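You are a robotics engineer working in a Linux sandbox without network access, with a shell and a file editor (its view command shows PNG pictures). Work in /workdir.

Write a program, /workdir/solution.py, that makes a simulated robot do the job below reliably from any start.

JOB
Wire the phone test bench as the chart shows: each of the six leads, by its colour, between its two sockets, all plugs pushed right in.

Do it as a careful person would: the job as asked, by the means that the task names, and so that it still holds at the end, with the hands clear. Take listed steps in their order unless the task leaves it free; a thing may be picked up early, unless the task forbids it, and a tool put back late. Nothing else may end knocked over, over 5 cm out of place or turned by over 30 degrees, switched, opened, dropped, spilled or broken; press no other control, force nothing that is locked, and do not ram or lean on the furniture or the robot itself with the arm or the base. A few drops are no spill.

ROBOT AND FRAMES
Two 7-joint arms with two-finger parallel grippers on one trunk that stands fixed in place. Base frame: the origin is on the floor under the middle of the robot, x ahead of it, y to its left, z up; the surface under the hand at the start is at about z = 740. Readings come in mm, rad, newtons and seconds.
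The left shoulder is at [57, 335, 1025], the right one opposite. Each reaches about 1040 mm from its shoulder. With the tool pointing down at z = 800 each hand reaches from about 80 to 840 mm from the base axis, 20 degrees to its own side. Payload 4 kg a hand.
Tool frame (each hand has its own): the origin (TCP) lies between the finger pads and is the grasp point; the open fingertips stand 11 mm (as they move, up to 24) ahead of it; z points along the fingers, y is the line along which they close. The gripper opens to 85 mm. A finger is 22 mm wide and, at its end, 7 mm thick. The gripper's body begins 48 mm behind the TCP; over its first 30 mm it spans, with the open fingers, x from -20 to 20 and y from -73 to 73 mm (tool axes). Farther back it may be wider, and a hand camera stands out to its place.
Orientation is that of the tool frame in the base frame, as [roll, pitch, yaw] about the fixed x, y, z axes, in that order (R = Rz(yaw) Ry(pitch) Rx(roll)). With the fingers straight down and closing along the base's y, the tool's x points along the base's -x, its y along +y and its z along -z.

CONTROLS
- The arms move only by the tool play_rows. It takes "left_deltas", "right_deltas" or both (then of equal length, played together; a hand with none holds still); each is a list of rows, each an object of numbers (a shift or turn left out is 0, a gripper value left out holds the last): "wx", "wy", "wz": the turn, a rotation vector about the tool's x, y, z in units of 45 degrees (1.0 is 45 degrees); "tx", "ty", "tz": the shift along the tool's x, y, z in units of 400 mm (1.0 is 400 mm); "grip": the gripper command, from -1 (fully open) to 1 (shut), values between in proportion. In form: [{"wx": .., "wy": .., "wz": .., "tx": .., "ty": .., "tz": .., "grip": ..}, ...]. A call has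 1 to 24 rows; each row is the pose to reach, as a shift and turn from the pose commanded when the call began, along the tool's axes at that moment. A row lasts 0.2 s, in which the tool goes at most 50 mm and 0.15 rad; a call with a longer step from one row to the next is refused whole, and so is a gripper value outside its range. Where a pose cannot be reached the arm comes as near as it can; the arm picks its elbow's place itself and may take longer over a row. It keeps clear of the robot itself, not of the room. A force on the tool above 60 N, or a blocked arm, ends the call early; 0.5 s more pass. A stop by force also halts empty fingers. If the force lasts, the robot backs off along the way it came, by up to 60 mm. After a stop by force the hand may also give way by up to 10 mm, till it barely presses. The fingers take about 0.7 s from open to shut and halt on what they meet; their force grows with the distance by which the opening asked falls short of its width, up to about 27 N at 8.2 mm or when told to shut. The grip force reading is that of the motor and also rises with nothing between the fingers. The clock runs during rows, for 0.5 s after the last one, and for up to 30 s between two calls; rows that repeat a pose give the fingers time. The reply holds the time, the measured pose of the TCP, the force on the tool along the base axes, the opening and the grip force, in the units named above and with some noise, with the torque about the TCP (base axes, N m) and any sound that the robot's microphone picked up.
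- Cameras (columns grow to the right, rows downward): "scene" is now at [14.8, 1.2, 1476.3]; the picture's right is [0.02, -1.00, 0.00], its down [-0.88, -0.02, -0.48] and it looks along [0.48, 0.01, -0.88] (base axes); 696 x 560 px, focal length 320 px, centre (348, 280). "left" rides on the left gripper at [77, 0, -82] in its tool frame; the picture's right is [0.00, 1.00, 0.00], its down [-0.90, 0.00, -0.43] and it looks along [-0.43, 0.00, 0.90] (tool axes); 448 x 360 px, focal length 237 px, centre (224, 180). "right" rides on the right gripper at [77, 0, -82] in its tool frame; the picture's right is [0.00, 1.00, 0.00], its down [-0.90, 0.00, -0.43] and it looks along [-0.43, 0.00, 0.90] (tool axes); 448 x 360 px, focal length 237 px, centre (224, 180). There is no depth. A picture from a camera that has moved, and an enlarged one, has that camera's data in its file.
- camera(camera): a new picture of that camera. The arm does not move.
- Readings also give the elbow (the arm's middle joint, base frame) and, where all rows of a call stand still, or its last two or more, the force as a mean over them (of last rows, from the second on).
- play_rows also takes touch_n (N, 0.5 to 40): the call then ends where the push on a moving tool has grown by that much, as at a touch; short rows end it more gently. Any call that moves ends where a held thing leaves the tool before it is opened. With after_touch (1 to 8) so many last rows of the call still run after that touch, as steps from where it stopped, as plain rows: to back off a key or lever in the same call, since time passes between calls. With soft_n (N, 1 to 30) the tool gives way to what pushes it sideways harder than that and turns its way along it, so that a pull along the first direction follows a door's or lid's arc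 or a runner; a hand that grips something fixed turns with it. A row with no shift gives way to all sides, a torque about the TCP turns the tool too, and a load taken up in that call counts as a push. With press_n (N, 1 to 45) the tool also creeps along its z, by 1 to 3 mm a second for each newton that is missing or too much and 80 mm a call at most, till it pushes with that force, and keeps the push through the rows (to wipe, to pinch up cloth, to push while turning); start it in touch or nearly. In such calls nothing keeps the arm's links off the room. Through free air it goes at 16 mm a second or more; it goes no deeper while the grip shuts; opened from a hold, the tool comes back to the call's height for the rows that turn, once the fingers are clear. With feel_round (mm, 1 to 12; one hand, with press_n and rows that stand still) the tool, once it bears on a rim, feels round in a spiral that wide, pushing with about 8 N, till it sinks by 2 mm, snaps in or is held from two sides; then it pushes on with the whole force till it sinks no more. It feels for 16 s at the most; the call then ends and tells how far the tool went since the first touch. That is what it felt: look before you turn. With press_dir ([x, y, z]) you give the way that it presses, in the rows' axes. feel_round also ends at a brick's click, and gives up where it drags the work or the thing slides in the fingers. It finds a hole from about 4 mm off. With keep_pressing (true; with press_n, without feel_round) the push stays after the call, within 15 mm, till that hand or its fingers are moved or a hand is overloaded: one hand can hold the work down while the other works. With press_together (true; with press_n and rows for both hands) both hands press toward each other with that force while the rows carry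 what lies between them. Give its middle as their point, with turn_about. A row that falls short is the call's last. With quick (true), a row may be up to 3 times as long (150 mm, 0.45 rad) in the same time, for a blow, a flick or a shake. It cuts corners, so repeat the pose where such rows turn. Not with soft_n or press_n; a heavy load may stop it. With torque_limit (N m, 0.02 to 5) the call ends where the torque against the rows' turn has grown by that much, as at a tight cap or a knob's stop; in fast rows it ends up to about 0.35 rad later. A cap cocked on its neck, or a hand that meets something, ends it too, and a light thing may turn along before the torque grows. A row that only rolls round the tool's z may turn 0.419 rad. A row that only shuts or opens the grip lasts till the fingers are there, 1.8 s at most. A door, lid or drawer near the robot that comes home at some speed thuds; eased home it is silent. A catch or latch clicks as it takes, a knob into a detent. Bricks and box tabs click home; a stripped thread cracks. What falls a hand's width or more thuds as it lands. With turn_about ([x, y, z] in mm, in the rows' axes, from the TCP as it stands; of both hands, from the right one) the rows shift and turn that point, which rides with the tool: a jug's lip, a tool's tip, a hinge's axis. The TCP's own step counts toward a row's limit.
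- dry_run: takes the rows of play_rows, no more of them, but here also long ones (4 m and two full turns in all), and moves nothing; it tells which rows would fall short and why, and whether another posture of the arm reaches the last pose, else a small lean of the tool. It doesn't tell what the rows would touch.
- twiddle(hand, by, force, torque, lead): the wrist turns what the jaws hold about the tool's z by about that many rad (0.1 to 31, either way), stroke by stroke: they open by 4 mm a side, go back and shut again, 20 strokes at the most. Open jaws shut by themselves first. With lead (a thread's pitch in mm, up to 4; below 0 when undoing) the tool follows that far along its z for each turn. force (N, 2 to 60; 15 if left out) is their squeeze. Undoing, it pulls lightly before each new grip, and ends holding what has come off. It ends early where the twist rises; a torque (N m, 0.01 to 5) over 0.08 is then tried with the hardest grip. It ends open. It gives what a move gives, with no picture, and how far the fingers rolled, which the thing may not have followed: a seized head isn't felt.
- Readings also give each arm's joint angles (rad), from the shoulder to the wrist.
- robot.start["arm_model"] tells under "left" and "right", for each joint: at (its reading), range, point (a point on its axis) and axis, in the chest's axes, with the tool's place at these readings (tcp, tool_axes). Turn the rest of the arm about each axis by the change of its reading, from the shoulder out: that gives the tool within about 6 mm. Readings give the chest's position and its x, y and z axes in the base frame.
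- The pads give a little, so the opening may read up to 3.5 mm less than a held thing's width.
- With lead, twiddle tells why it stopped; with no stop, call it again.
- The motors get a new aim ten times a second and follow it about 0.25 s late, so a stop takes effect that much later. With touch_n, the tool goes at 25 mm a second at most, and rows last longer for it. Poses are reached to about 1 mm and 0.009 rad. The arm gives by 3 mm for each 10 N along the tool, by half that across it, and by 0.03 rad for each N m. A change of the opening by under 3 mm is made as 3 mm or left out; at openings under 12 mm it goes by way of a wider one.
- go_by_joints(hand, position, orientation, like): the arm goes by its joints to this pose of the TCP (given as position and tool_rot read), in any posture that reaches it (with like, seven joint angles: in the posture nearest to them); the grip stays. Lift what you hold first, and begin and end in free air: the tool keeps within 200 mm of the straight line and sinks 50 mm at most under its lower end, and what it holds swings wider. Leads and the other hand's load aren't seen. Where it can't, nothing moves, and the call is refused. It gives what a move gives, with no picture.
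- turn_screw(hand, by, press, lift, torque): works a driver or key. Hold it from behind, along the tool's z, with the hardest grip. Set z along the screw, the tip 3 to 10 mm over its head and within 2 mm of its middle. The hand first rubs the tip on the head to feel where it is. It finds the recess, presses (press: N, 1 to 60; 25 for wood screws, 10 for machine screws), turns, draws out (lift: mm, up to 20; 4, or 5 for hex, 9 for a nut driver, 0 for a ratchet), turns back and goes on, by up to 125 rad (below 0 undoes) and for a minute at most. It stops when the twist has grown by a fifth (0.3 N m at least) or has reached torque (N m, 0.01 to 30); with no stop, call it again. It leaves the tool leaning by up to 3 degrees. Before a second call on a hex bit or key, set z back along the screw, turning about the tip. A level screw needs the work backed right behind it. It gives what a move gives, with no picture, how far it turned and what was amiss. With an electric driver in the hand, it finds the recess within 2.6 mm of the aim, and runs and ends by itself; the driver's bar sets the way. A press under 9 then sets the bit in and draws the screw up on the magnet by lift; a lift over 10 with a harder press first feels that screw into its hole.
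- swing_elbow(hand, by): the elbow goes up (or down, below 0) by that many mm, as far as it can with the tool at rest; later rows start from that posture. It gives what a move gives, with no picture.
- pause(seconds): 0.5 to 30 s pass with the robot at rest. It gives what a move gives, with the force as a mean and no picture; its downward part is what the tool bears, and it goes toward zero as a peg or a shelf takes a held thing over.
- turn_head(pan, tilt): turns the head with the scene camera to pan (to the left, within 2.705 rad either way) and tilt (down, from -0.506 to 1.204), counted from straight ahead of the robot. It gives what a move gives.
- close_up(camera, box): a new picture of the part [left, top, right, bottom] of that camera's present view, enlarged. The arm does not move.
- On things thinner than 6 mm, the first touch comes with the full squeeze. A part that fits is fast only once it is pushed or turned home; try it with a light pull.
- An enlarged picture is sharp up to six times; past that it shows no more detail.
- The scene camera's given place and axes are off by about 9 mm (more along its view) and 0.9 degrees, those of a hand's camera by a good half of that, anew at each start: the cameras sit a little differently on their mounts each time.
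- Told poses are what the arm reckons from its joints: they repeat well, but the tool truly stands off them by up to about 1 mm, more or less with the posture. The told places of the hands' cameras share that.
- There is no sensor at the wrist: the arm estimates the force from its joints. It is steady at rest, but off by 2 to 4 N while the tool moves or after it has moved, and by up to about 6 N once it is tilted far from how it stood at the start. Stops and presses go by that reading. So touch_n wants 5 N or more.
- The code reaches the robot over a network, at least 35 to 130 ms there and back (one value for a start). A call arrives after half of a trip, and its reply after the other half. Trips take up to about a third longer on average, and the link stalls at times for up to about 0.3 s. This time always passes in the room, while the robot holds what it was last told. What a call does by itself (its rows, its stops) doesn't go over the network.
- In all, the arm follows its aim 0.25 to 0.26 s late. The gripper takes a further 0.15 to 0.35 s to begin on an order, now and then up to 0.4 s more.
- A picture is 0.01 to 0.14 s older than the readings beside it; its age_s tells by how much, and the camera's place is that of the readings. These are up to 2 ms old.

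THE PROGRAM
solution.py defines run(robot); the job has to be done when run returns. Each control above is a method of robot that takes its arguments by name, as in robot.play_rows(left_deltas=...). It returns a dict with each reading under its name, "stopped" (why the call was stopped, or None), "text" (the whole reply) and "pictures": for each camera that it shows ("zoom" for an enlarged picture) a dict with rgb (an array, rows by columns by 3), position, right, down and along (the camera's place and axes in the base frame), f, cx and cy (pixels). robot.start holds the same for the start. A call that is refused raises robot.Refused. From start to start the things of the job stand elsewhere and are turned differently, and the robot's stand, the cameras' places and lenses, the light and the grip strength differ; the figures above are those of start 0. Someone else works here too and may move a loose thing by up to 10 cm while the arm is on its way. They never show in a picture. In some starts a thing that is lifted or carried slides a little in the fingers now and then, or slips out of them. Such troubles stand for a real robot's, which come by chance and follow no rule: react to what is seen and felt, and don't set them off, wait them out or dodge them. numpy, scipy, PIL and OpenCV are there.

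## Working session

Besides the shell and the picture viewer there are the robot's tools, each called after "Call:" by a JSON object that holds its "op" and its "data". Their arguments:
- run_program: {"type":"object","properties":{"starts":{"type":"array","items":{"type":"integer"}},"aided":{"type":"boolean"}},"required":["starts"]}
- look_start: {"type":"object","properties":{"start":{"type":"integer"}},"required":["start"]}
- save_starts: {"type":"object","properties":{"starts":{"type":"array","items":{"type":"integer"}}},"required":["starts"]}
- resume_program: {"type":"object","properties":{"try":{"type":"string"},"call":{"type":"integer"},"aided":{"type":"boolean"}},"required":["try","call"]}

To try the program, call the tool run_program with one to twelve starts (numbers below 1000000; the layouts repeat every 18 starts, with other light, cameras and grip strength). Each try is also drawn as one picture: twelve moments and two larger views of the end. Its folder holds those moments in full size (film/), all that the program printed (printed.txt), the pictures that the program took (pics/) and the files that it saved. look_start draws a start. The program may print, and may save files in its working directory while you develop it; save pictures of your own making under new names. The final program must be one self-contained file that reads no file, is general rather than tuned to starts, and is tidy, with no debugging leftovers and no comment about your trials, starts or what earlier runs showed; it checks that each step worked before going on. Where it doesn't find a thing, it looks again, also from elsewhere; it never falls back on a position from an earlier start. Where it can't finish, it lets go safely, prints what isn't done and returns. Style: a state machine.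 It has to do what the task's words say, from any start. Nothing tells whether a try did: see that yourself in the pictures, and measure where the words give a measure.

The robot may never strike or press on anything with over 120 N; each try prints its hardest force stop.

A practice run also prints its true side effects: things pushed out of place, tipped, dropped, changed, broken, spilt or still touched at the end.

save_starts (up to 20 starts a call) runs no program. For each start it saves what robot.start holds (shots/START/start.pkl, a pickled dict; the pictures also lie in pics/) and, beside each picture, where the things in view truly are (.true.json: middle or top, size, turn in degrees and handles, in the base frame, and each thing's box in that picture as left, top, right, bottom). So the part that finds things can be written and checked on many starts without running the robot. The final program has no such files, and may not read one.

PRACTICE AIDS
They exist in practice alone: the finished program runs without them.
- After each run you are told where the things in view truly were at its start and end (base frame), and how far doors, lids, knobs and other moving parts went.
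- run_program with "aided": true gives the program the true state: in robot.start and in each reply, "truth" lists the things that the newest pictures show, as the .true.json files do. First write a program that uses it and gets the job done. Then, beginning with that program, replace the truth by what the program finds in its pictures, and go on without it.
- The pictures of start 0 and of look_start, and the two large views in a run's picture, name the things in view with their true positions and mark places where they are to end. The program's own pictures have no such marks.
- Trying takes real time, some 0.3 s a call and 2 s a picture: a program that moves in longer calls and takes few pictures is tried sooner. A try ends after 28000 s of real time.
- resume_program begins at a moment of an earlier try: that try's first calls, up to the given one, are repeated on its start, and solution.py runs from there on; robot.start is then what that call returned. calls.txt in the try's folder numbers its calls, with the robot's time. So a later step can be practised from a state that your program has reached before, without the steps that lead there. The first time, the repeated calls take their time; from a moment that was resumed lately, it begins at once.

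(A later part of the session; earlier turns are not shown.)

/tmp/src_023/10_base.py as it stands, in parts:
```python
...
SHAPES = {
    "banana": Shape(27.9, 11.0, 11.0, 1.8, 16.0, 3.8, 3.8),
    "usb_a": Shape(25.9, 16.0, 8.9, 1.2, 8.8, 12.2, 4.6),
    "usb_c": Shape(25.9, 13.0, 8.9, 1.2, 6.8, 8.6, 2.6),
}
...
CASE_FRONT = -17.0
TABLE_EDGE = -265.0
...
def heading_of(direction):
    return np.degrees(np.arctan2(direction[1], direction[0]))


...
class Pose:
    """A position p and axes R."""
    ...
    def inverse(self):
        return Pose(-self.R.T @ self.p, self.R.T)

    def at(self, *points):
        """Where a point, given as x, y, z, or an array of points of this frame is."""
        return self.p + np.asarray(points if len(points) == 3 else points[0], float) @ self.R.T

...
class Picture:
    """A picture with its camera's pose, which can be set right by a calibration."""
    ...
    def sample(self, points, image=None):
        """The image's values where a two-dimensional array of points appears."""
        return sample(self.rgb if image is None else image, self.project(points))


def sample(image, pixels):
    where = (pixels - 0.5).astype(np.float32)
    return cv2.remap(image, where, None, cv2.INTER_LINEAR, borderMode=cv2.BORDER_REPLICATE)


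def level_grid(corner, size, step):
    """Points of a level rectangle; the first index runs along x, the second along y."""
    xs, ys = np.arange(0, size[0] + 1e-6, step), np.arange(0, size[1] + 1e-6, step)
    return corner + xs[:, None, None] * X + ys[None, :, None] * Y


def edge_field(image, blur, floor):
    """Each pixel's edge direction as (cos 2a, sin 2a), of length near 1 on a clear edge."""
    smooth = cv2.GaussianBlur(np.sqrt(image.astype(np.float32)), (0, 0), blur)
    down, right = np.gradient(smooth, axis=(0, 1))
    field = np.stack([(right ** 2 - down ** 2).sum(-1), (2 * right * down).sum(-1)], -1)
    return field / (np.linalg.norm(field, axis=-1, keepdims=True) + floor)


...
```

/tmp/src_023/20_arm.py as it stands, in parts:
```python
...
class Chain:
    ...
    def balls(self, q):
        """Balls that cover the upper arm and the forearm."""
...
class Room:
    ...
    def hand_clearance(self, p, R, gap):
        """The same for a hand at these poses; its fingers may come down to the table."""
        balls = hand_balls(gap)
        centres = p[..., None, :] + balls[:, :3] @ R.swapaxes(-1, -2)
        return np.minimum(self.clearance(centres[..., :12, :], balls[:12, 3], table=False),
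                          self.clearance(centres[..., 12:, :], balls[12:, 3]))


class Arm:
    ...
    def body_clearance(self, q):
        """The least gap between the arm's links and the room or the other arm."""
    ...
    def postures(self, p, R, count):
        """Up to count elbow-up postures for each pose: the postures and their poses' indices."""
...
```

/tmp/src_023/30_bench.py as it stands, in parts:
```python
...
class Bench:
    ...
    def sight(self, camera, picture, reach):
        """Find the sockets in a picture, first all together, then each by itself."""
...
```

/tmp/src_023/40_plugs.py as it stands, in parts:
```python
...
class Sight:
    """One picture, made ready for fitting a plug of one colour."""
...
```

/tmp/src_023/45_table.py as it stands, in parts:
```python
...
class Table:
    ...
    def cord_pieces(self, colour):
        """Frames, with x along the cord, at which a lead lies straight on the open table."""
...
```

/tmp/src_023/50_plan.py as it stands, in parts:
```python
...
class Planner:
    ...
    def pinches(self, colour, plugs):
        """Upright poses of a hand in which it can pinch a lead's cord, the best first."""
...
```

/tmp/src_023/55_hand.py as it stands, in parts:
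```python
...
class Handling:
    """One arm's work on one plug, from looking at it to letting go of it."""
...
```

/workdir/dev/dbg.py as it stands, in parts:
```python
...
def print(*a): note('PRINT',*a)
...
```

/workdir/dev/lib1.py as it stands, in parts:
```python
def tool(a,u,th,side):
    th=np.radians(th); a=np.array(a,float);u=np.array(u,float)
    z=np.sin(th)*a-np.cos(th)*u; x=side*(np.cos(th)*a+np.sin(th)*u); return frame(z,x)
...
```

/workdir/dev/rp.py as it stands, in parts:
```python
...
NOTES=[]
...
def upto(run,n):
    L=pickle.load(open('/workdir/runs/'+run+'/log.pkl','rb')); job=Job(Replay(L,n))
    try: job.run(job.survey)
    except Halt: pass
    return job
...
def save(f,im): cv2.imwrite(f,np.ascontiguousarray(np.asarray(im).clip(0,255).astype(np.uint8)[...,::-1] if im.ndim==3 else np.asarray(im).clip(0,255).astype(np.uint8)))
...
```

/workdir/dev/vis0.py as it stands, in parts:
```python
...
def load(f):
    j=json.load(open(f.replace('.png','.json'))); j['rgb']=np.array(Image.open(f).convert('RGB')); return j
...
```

View /tmp/a.png

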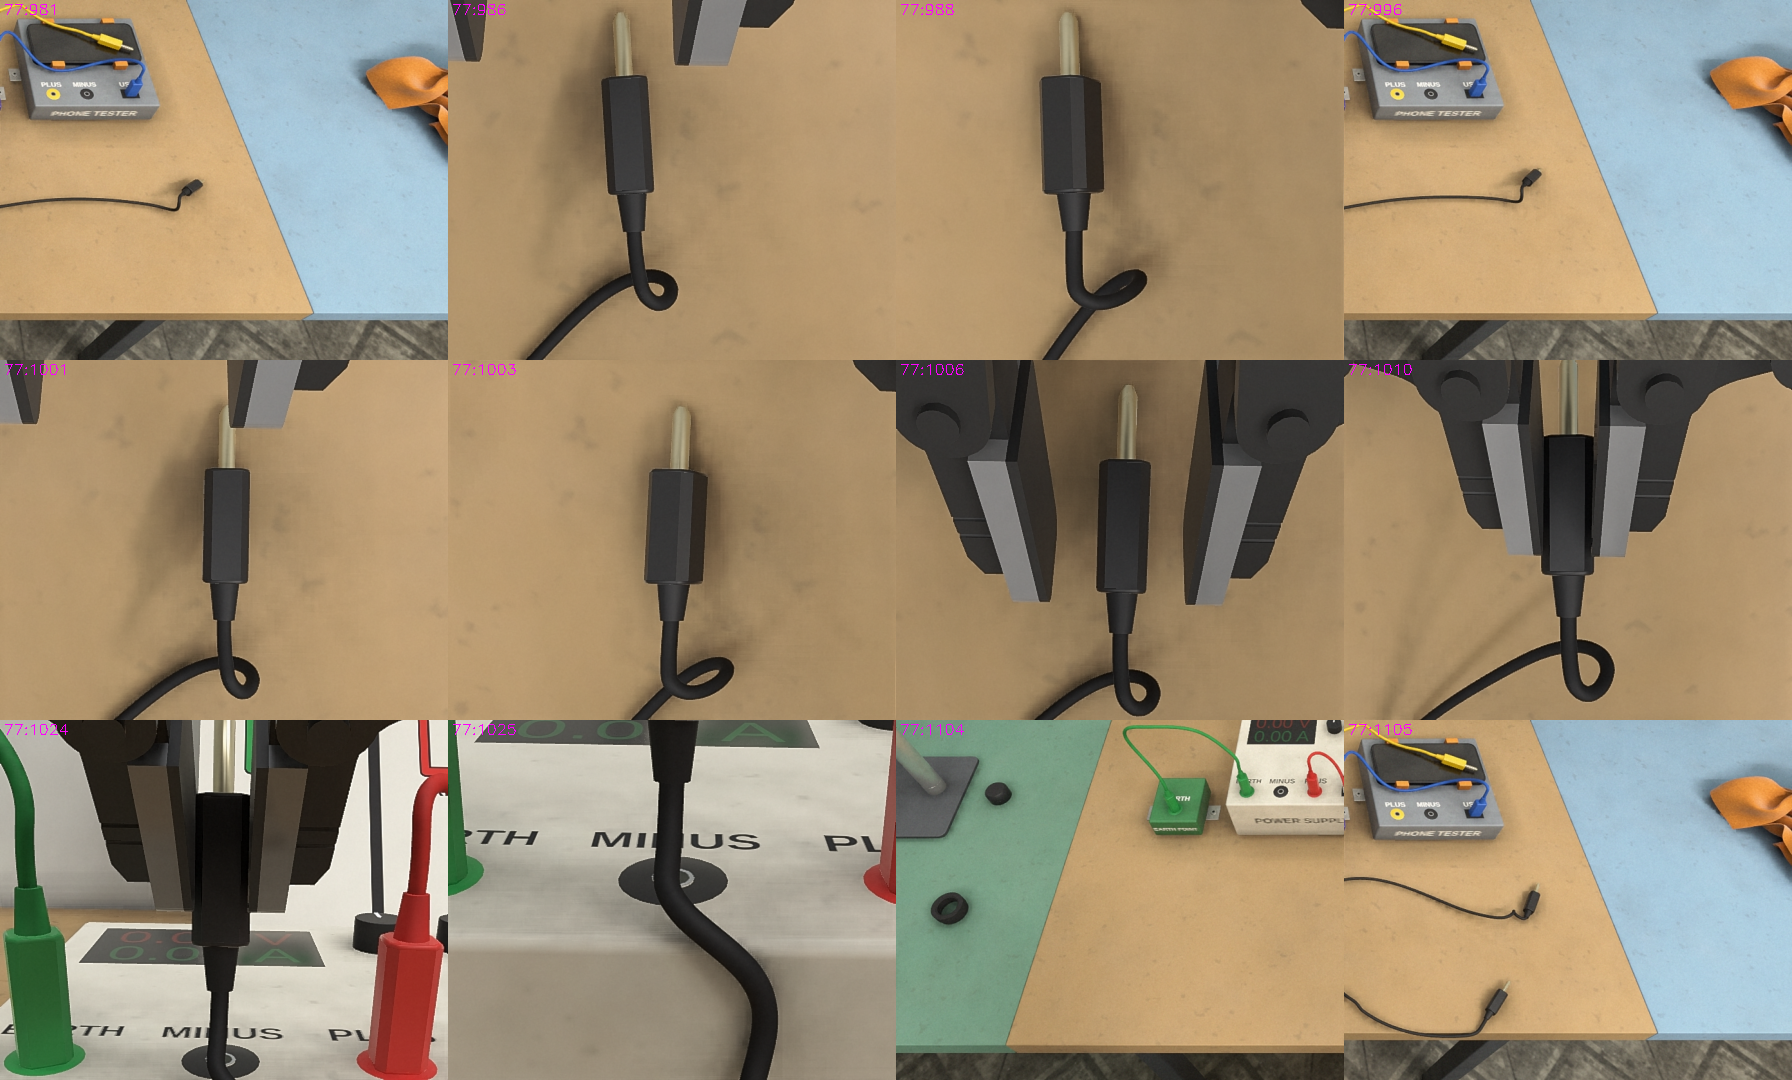

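```bash
cd /workdir/dev && cat > t42.py <<'EOF'
exec(open('rp.py').read())
job=upto('023_start77',1138); o=job.bench.origin
print(NOTES[-4:])
L,R=job.arms
for q in ([1.063, 1.292, -0.993, 0.972, 1.824, 1.152, -1.557],[0.937, 1.431, -1.536, 1.401, 2.075, 1.555, -1.566],[0.97, 1.281, -1.009, 1.033, 1.845, 1.115, -1.545]): print('clear',L.body_clearance(np.array(q)))
P=job.planner.pinches('black',job.plugs['black']); print(len(P),[ (p.pose.p-o).round() for p in job.plugs['black']])
for pose in P[:16]:
    arm=job.arms[int(pose.p[1]<0)]
    q=arm.postures((pose.p+150*Z)[None],pose.R[None],60)[0]
    print((pose.p-o).round(),round(heading_of(pose.R[:,0])),arm.name,len(q),arm.body_clearance(q).max() if len(q) else None,arm.room.hand_clearance(pose.p+150*Z,pose.R,85.))
print([ (n,r if isinstance(r,str) else '') for n,k,r in job.robot.all[1132:1140]])
print(R.joints,R.chain.balls(R.joints)[0],R.pose.p,R.chain.points[:2]); print(L.chain.balls(np.array([1.063, 1.292, -0.993, 0.972, 1.824, 1.152, -1.557]))[0])
EOF
cat > hv.py <<'EOF'
# harvest measure / check_hold sights from runs
import os,sys
exec(open('rp.py').read())
OUT=[]
_fit=fit_plug
def pack(s): return dict(s.picture.data,rgb=cv2.imencode('.png',s.picture.rgb)[1])
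_init=Sight.__init__
def init(s,picture,colour,gain): _init(s,picture,colour,gain); s.colour=colour; s.gain=np.array(gain)
Sight.__init__=init
_cs=cord_seen; last={}
def cord_seen(sights,pose,x): last['m']=(sights,pose); return _cs(sights,pose,x)
_m=Handling.measure
def measure(self):
    rough=self.plug.pose
    try: _m(self)
    finally:
        if 'm' in last:
            sights,pose=last.pop('m')
            OUT.append(dict(what='measure',run=RUN,call=len(self.arm.robot.log),colour=self.plug.colour,kind=self.plug.kind,pics=[pack(s) for s in sights],err=self.arm.cameras.error[self.arm.name],gain=sights[0].gain,pose=(pose.p,pose.R),final=(self.plug.pose.p,self.plug.pose.R),rough=(rough.p,rough.R),origin=self.bench.origin))
Handling.measure=measure
_ss=slide_seen
def slide_seen(sight,kind,pose,roll): last['h']=(sight,pose,roll); return _ss(sight,kind,pose,roll)
_ch=Handling.check_hold
def check_hold(self):
    _ch(self); sight,pose,roll=last.pop('h'); tool=sight.picture.told@self.arm.mount.inverse(); new=tool@self.held
    OUT.append(dict(what='hold',run=RUN,call=len(self.arm.robot.log),arm=self.arm.name,colour=self.plug.colour,kind=self.plug.kind,pics=[pack(sight)],err=self.arm.cameras.error[self.arm.name],gain=sight.gain,pose=(pose.p,pose.R),final=(new.p,new.R),roll=roll,tool=(tool.p,tool.R),gap=self.arm.gap,width=self.width))
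Handling.check_hold=check_hold
for RUN in sys.argv[1:]:
    OUT.clear(); job=upto(RUN,10**9 if 0 else len(pickle.load(open('/workdir/runs/'+RUN+'/log.pkl','rb'))['log']))
    pickle.dump(OUT,open(f'/tmp/hv_{RUN}.pkl','wb')); print(RUN,len(OUT),len(job.robot.log),flush=True)
EOF
ls /tmp/src_0*; (SRC=/tmp/src_023 OMP_NUM_THREADS=1 python3 hv.py 023_start{43,46,47,48,49,51,52} > /tmp/hv1.log 2>&1 &) ; export OMP_NUM_THREADS=1; python3 t42.py | tail -32; (SRC=/tmp/src_023 python3 hv.py 023_start{54,55,62,68,77} > /tmp/hv2.log 2>&1 &)
```

```text
/tmp/src_014:
10_base.py
20_arm.py
30_bench.py
40_plugs.py
45_table.py
50_plan.py
55_hand.py
60_job.py

/tmp/src_016:
10_base.py
20_arm.py
30_bench.py
40_plugs.py
45_table.py
50_plan.py
55_hand.py
60_job.py

/tmp/src_017:
10_base.py
20_arm.py
30_bench.py
40_plugs.py
45_table.py
50_plan.py
55_hand.py
60_job.py

/tmp/src_019:
10_base.py
20_arm.py
30_bench.py
40_plugs.py
45_table.py
50_plan.py
55_hand.py
60_job.py

/tmp/src_020:
10_base.py
20_arm.py
30_bench.py
40_plugs.py
45_table.py
50_plan.py
55_hand.py
60_job.py

/tmp/src_021:
10_base.py
20_arm.py
30_bench.py
40_plugs.py
45_table.py
50_plan.py
55_hand.py
60_job.py

/tmp/src_022:
10_base.py
20_arm.py
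30_bench.py
40_plugs.py
45_table.py
50_plan.py
55_hand.py
60_job.py

/tmp/src_023:
10_base.py
20_arm.py
30_bench.py
40_plugs.py
45_table.py
50_plan.py
55_hand.py
60_job.py
the right arm was stopped: stopped (right hand): the arm was blocked; the commanded pose is now the measured one
the fingers stand 18.4 mm apart on a plug of 16.0 mm
the fingers stand 18.0 mm apart on a plug of 16.0 mm
the fingers stand 18.0 mm apart on a plug of 16.0 mm
the red plug does not snap into meter in
the black plug is not where it was seen
the black plug does not enter supply minus
the left arm did not arrive: out of reach
the left arm did not arrive: out of reach
the left arm did not arrive: out of reach
the black lead cannot be taken anywhere
['== black supply minus left 37 4.1 [-218.97 -306.1     5.5 ] -45 floor 0.8 call 1127 2161.6', 'TROUBLE the left arm did not arrive: out of reach 1130', 'plugs {}', 'TROUBLE the black lead cannot be taken anywhere 1138']
clear -88.6877653575086
clear -71.86185033260179
clear -91.97998368829835
2 [array([-218., -304.,    6.]), array([ -97., -378.,    6.])]
[-262. -267.   24.] 133 right 5 371.3046748970273 186.09158906578716
[-262. -267.   24.] -47 right 7 372.44240527701754 186.09158906578716
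[('camera', ''), ('close_up', ''), ('close_up', ''), ('close_up', ''), ('go_by_joints', ''), ('go_by_joints', ''), ('play_rows', ''), ('play_rows', '')]
[-1.19  0.73 -1.95  2.41 -2.4  -1.17  1.12] [[  88.53 -423.47 1135.43]
 [ 119.98 -509.63 1239.75]
 [ 150.48 -593.17 1340.9 ]
 [ 184.66 -496.93 1299.85]
 [ 216.88 -406.19 1261.15]
 [ 248.12 -318.2  1223.63]] [ 248.8 -316.9  913.9] [[  60.2 -330.1  896.4]
 [  59.8 -335.5 1024.8]]
[[ 134.39  209.76 1067.12]
 [ 199.88   94.01 1107.02]
 [ 263.39  -18.24 1145.72]
 [ 231.14 -119.41 1116.81]
 [ 200.72 -214.8  1089.56]
 [ 171.23 -307.3  1063.13]]
```

```bash
cd /workdir/dev && cat >> rp.py <<'EOF'
def cached(run,n):
    f=f'/tmp/job_{run}_{n}.pkl'
    if not os.path.exists(f):
        job=upto(run,n); r=job.robot; r.all=[]; r.__class__=Dead
        pickle.dump(job,open(f,'wb'))
    return pickle.load(open(f,'rb'))
class Dead: pass
EOF
cat > t42.py <<'EOF'
exec(open('rp.py').read())
job=cached('023_start77',1136); o=job.bench.origin
L,R=job.arms; print(R.joints)
for q in ([1.063, 1.292, -0.993, 0.972, 1.824, 1.152, -1.557],[0.937, 1.431, -1.536, 1.401, 2.075, 1.555, -1.566],[0.97, 1.281, -1.009, 1.033, 1.845, 1.115, -1.545]): print('clear',L.body_clearance(np.array(q)))
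T=job.table; lk=T.likeness['black'][:int(CASE_FRONT - TABLE_EDGE) - 15].astype(np.float32)
ridge = cv2.GaussianBlur(lk, (0, 0), 1.5)
field = cv2.GaussianBlur(edge_field(np.dstack([100 * lk ** 2] * 3), 1.5, 0.3), (0, 0), 5)
print(len(T.cord_pieces('black')))
save('/tmp/a.png',255*np.vstack([lk,ridge>0.5,np.linalg.norm(field,axis=-1)])[::-1,::-1])
EOF
OMP_NUM_THREADS=1 python3 t42.py | tail -5
```

```text
[-1.09  0.3  -0.58  1.4   0.16  1.5   1.31]
clear -18.830611591025345
clear -21.179319614072924
clear 24.451534885765966
5
```

View /tmp/a.png

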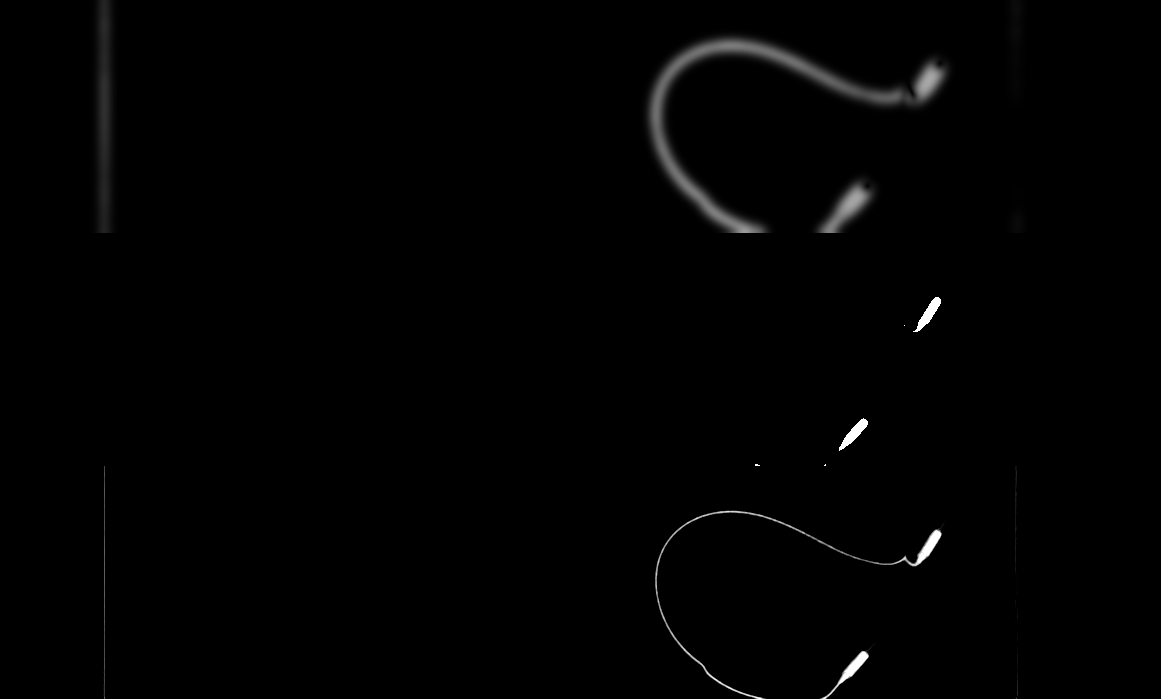

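```bash
cd /workdir/dev && sleep 200; cat /tmp/hv1.log /tmp/hv2.log | grep "^02"; cat > t43.py <<'EOF'
exec(open('rp.py').read())
def load(what):
    for f in sorted(glob.glob('/tmp/hv_*.pkl')):
        for d in pickle.load(open(f,'rb')):
            if d['what']==what:
                d['sights']=[Sight(Picture(dict(p,rgb=cv2.imdecode(p['rgb'],cv2.IMREAD_UNCHANGED)),d['err']),d['colour'],d['gain']) for p in d['pics']]
                for k in('pose','final','rough','tool'):
                    if k in d: d[k]=Pose(*d[k])
                yield d
EOF
cat > t44.py <<'EOF'
exec(open('t43.py').read())
from collections import defaultdict
def side_seen(sight,kind,pose):
    shape=SHAPES[kind]; ys=np.arange(-16,16.01,0.125)
    strip=pose.at(level_grid(np.array([-shape.length+4,ys[0],0]),(shape.length+shape.pin-8,np.ptp(ys)),0.125))[::8]
    e=np.minimum(np.linalg.norm(ndimage.gaussian_filter1d(sight.picture.sample(strip,sight.tones),2.0,axis=1,order=1),axis=-1),0.12)
    e=e-e.mean(1,keepdims=True)
    c=sum(np.convolve(r,r) for r in e); mids=np.arange(len(c))*0.0625-16
    c[np.abs(mids)>4]=-1e9
    return mids[c.argmax()]
T=defaultdict(list)
for d in load('hold'):
    y0=(d['tool'].inverse()@d['pose']).p[1]; y1=(d['tool'].inverse()@d['final']).p[1]
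    s=side_seen(d['sights'][0],d['kind'],d['pose']); sg=np.sign(d['pose'].R[:,1]@d['tool'].R[:,1])
    T[d['run'],d['arm']].append(f"{d['colour'][:3]}{y1:.1f}/{y0+sg*s:.1f}"+('!' if abs(y1-y0-sg*s)>0.7 else ''))
for k,v in T.items(): print(k[0][-2:],k[1][0],' '.join(x for x in v if 'bla' in x or '!' in x or x is v[0]))
EOF
python3 t44.py
```

```text
023_start43 56 905
023_start46 36 597
023_start47 36 593
023_start48 42 697
023_start49 40 666
023_start51 37 624
023_start52 38 612
023_start54 39 646
023_start55 47 756
023_start62 36 596
023_start68 49 946
43 l red-0.3/-0.4 bla-0.6/-0.4 bla-0.4/-0.4
43 r yel0.3/1.6! yel-0.0/2.0! yel1.2/2.0! whi0.4/1.6! whi1.4/2.1! blu1.0/1.7! blu0.9/2.0! blu1.1/1.8! blu1.0/1.9! blu1.3/2.1! blu1.0/1.8! blu0.9/1.9! blu1.1/1.9! blu1.1/2.0! bla0.1/1.8! bla0.3/2.0! bla0.2/1.8! bla0.2/2.0! bla0.1/2.1! bla0.4/1.7! bla0.5/-0.5! bla0.4/2.4!
46 l red-0.3/0.5!
46 r yel0.1/0.7 yel0.3/1.0! bla-0.8/0.8! bla-0.7/0.7! bla-0.7/1.2! bla-0.8/0.8! blu0.1/1.2! blu0.1/1.7!
47 l red-0.3/-0.8 yel-0.5/0.3! gre-1.1/-0.0! bla0.7/0.2 bla-0.1/-0.2 bla-0.4/-0.0 bla-0.3/-0.1
47 r yel0.7/0.8 yel1.7/0.8! blu1.6/0.9!
48 l red-0.4/-0.8 bla-0.1/-0.8 bla0.0/-0.7
48 r yel-0.0/-0.2 yel-1.0/-0.2! yel0.6/-0.2! yel0.5/-0.2! bla-0.5/-0.2 bla-0.5/-0.2
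49 r yel-0.1/0.1 blu0.8/0.1! bla0.1/0.1 bla0.2/0.1
49 l red1.2/0.9 bla-0.7/0.9! bla-0.9/0.9!
51 l red-0.4/-0.1 bla-0.6/-0.1 bla-0.6/-0.2 bla-0.1/-0.2 bla-0.5/-0.2
51 r yel-0.1/-0.2
52 l red-0.0/0.8!
52 r red-0.6/-0.7 bla-0.8/-0.7 bla-0.6/-0.7 bla-0.3/-0.8 bla-0.2/-0.8
54 l red0.5/0.0 gre0.9/0.0! bla0.1/0.6 bla0.7/0.3
54 r yel-0.3/-0.4 blu-0.5/-1.3! bla-0.2/-0.6 bla-0.7/-0.5 bla-1.1/-0.5
55 r red0.6/1.4! yel0.7/1.4! yel0.4/1.4! whi0.1/1.2! whi0.0/1.4! blu0.5/1.7! blu0.7/1.8! bla-0.8/1.4! bla-0.9/1.4! bla-0.8/1.3! bla-0.8/1.4! bla-0.8/1.4! bla-0.8/1.3! bla-0.9/1.4! bla-1.0/1.4!
55 l red-0.6/-1.4! red-0.8/-1.5! bla-0.3/-1.5! bla-0.6/-1.5!
62 l red-0.0/0.7! red-0.3/0.6! bla0.3/0.5 bla0.4/0.4
62 r red0.4/0.6 bla0.7/0.6 bla0.7/0.6
68 l red0.5/0.4 bla0.6/0.4 bla0.7/0.5 bla0.0/0.4 bla0.2/0.4 bla0.3/0.3
68 r red0.5/1.8! yel0.1/1.8! bla0.0/1.8! bla-0.2/1.8! bla-0.6/1.8! bla-0.9/1.8!
```

```bash
cd /workdir/dev; wc -l src/*.py; cat build.sh; cat src/10_base.py
```

```text
  216 src/10_base.py
  305 src/20_arm.py
  183 src/30_bench.py
  148 src/40_plugs.py
  151 src/45_table.py
  174 src/50_plan.py
  360 src/55_hand.py
  256 src/60_job.py
 1793 total
#!/bin/bash
cd /workdir/dev
if [ "$1" = final ]; then cat src/*.py | grep -v '#DBG' > ../solution.py; else cat src/*.py dbg.py $1 > ../solution.py; fi
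python3 -m py_compile ../solution.py && echo built
"""Wire the phone test bench: six leads, twelve plugs, one plug at a time.

The sockets face up and the plugs lie flat.  A plug is therefore taken by its
sides with the hand leaning back over its cord, turned upright, and pushed in
with the hand leaning the other way.  Lengths are in mm, in the base frame
unless a name says otherwise.
"""
from collections import Counter, namedtuple
from itertools import product

import cv2
import numpy as np
from scipy import ndimage, sparse
from scipy.optimize import least_squares
from scipy.sparse.csgraph import dijkstra
from scipy.spatial.transform import Rotation

# ---------------------------------------------------------------- the equipment

X, Y, Z = np.eye(3)
TABLE_Z = 740.0

# A plug's frame: origin in the middle of the body's front face, x towards the
# tip, y across its width, z through its thickness.
Shape = namedtuple("Shape", "length width height bevel pin pin_width pin_height")
SHAPES = {
    "banana": Shape(27.9, 11.0, 11.0, 1.8, 16.0, 3.8, 3.8),
    "usb_a": Shape(25.9, 16.0, 8.9, 1.2, 8.8, 12.2, 4.6),
    "usb_c": Shape(25.9, 13.0, 8.9, 1.2, 6.8, 8.6, 2.6),
}
NECK = 9.0   # the length of the sleeve between a plug's body and its cord

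# The bench's frame: origin on the table under the row of sockets, y along the row.
Socket = namedtuple("Socket", "kind y z")
SOCKETS = {
    "earth point": Socket("banana", 335.0, 30.0),
    "supply earth": Socket("banana", 245.0, 64.0),
    "supply minus": Socket("banana", 207.0, 64.0),
    "supply plus": Socket("banana", 169.0, 64.0),
    "supply usb": Socket("usb_a", 128.0, 64.0),
    "meter in": Socket("banana", 39.0, 46.0),
    "meter out": Socket("banana", -9.0, 46.0),
    "tester in": Socket("usb_a", -94.0, 31.5),
    "tester out": Socket("usb_a", -136.0, 31.5),
    "phone plus": Socket("banana", -223.0, 33.0),
    "phone minus": Socket("banana", -265.0, 33.0),
    "phone usb": Socket("usb_c", -319.0, 33.0),
}
Case = namedtuple("Case", "right left back height paint")
CASES = [
    Case(308, 362, 45, 30, (70, 130, 85)),
    Case(104, 266, 125, 64, (205, 205, 195)),
    Case(-32, 62, 105, 46, (70, 70, 72)),
    Case(-156, -75, 65, 32, (100, 80, 160)),
    Case(-352, -198, 125, 33, (120, 125, 132)),
]
CASE_FRONT = -17.0
TABLE_EDGE = -265.0
TABLE_PAINT = (185, 152, 108)

# The wiring chart: each lead's two sockets, and the length of its cord.
Lead = namedtuple("Lead", "sockets length")
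CHART = {
    "green": Lead(("earth point", "supply earth"), 250.0),
    "red": Lead(("supply plus", "meter in"), 270.0),
    "white": Lead(("supply usb", "tester in"), 345.0),
    "yellow": Lead(("meter out", "phone plus"), 355.0),
    "blue": Lead(("tester out", "phone usb"), 315.0),
    "black": Lead(("supply minus", "phone minus"), 590.0),
}
COLOUR_OF = {socket: colour for colour, lead in CHART.items() for socket in lead.sockets}
OTHER_END = {lead.sockets[i]: lead.sockets[1 - i] for lead in CHART.values() for i in (0, 1)}


class Trouble(Exception):
    """A step did not work; the state machine decides how to go on."""


# --------------------------------------------------------------------- geometry

def unit(v):
    v = np.asarray(v, float)
    return v / (np.linalg.norm(v, axis=-1, keepdims=True) + 1e-12)


def turn(axis, degrees):
    return Rotation.from_rotvec(np.radians(degrees) * unit(axis)).as_matrix()


def heading_of(direction):
    return np.degrees(np.arctan2(direction[1], direction[0]))


def axes_from(x, z):
    """Right-handed axes with this x, and z as near to the given one as can be."""
    x = unit(x)
    y = unit(np.cross(z, x))
    return np.column_stack([x, y, np.cross(x, y)])


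def rotation_vector(matrix):
    v = np.stack([matrix[..., 2, 1] - matrix[..., 1, 2], matrix[..., 0, 2] - matrix[..., 2, 0],
                  matrix[..., 1, 0] - matrix[..., 0, 1]], -1)
    cosine = np.trace(matrix, axis1=-2, axis2=-1) - 1
    return unit(v) * np.arctan2(np.linalg.norm(v, axis=-1), cosine)[..., None]


class Pose:
    """A position p and axes R."""

    def __init__(self, p, R):
        self.p, self.R = np.asarray(p, float), np.asarray(R, float)

    def __matmul__(self, other):
        return Pose(self.p + self.R @ other.p, self.R @ other.R)

    def __add__(self, shift):
        return Pose(self.p + shift, self.R)

    def __sub__(self, shift):
        return Pose(self.p - shift, self.R)

    def inverse(self):
        return Pose(-self.R.T @ self.p, self.R.T)

    def at(self, *points):
        """Where a point, given as x, y, z, or an array of points of this frame is."""
        return self.p + np.asarray(points if len(points) == 3 else points[0], float) @ self.R.T

    def steps_to(self, other, stride, swing):
        """Evenly spaced poses up to the other one, or that many if swing is None."""
        twist = Rotation.from_matrix(self.R.T @ other.R).as_rotvec()
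        count = stride if swing is None else int(np.ceil(max(
            np.linalg.norm(other.p - self.p) / stride, np.linalg.norm(twist) / swing, 1e-3)))
        shares = np.arange(1, count + 1) / count
        turns = Rotation.from_rotvec(shares[:, None] * twist).as_matrix()
        return [Pose(self.p + s * (other.p - self.p), self.R @ T) for s, T in zip(shares, turns)]


DOWN = axes_from(-X, -Z)


# --------------------------------------------------------------------- pictures

class Picture:
    """A picture with its camera's pose, which can be set right by a calibration."""

    def __init__(self, data, error=np.zeros(6)):
        self.data = data
        self.rgb = np.asarray(data["rgb"])[..., :3]
        self.focal, self.centre = data["f"], np.array([data["cx"], data["cy"]])
        self.size = np.array(self.rgb.shape[1::-1])
        axes = np.column_stack([data["right"], data["down"], data["along"]])
        self.told = Pose(data["position"], Rotation.from_matrix(axes).as_matrix())
        self.pose = self.told @ Pose(error[:3], Rotation.from_rotvec(error[3:]).as_matrix())

    def project(self, points):
        local = (np.asarray(points, float) - self.pose.p) @ self.pose.R
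        return self.focal * local[..., :2] / np.maximum(local[..., 2:], 1.0) + self.centre

    def shows(self, points, border=0.0):
        pixels = self.project(points)
        return np.all((pixels > border) & (pixels < self.size - border), axis=-1)

    def mm_per_pixel(self, point):
        return (point - self.pose.p) @ self.pose.R[:, 2] / self.focal

    def sample(self, points, image=None):
        """The image's values where a two-dimensional array of points appears."""
        return sample(self.rgb if image is None else image, self.project(points))


def sample(image, pixels):
    where = (pixels - 0.5).astype(np.float32)
    return cv2.remap(image, where, None, cv2.INTER_LINEAR, borderMode=cv2.BORDER_REPLICATE)


def level_grid(corner, size, step):
    """Points of a level rectangle; the first index runs along x, the second along y."""
    xs, ys = np.arange(0, size[0] + 1e-6, step), np.arange(0, size[1] + 1e-6, step)
    return corner + xs[:, None, None] * X + ys[None, :, None] * Y


def edge_field(image, blur, floor):
    """Each pixel's edge direction as (cos 2a, sin 2a), of length near 1 on a clear edge."""
    smooth = cv2.GaussianBlur(np.sqrt(image.astype(np.float32)), (0, 0), blur)
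    down, right = np.gradient(smooth, axis=(0, 1))
    field = np.stack([(right ** 2 - down ** 2).sum(-1), (2 * right * down).sum(-1)], -1)
    return field / (np.linalg.norm(field, axis=-1, keepdims=True) + floor)


class Cameras:
    """Takes pictures and keeps what is known of each camera's mounting error."""

    def __init__(self, robot):
        self.robot = robot
        self.error = {name: np.zeros(6) for name in ("scene", "left", "right")}
        self.gain = {name: np.ones(3) for name in self.error}

    def whole(self, name):
        return Picture(self.robot.camera(camera=name)["pictures"][name], self.error[name])

    def enlarge(self, name, view, points):
        """A close-up of the part of that camera's present view that holds the points."""
        pixels = view.project(points)
        low, high = pixels.min(0), pixels.max(0)
        half = view.size * np.clip(np.max((high - low) / view.size), 1 / 6, 1) / 2
        middle = np.clip((low + high) / 2, half, view.size - half)
        box = [round(float(v), 1) for v in np.r_[middle - half, middle + half]]
        return Picture(self.robot.close_up(camera=name, box=box)["pictures"]["zoom"], self.error[name])


def cube_round(point, half):
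    return point + np.array(list(product((-1, 1), repeat=3))) * half
```

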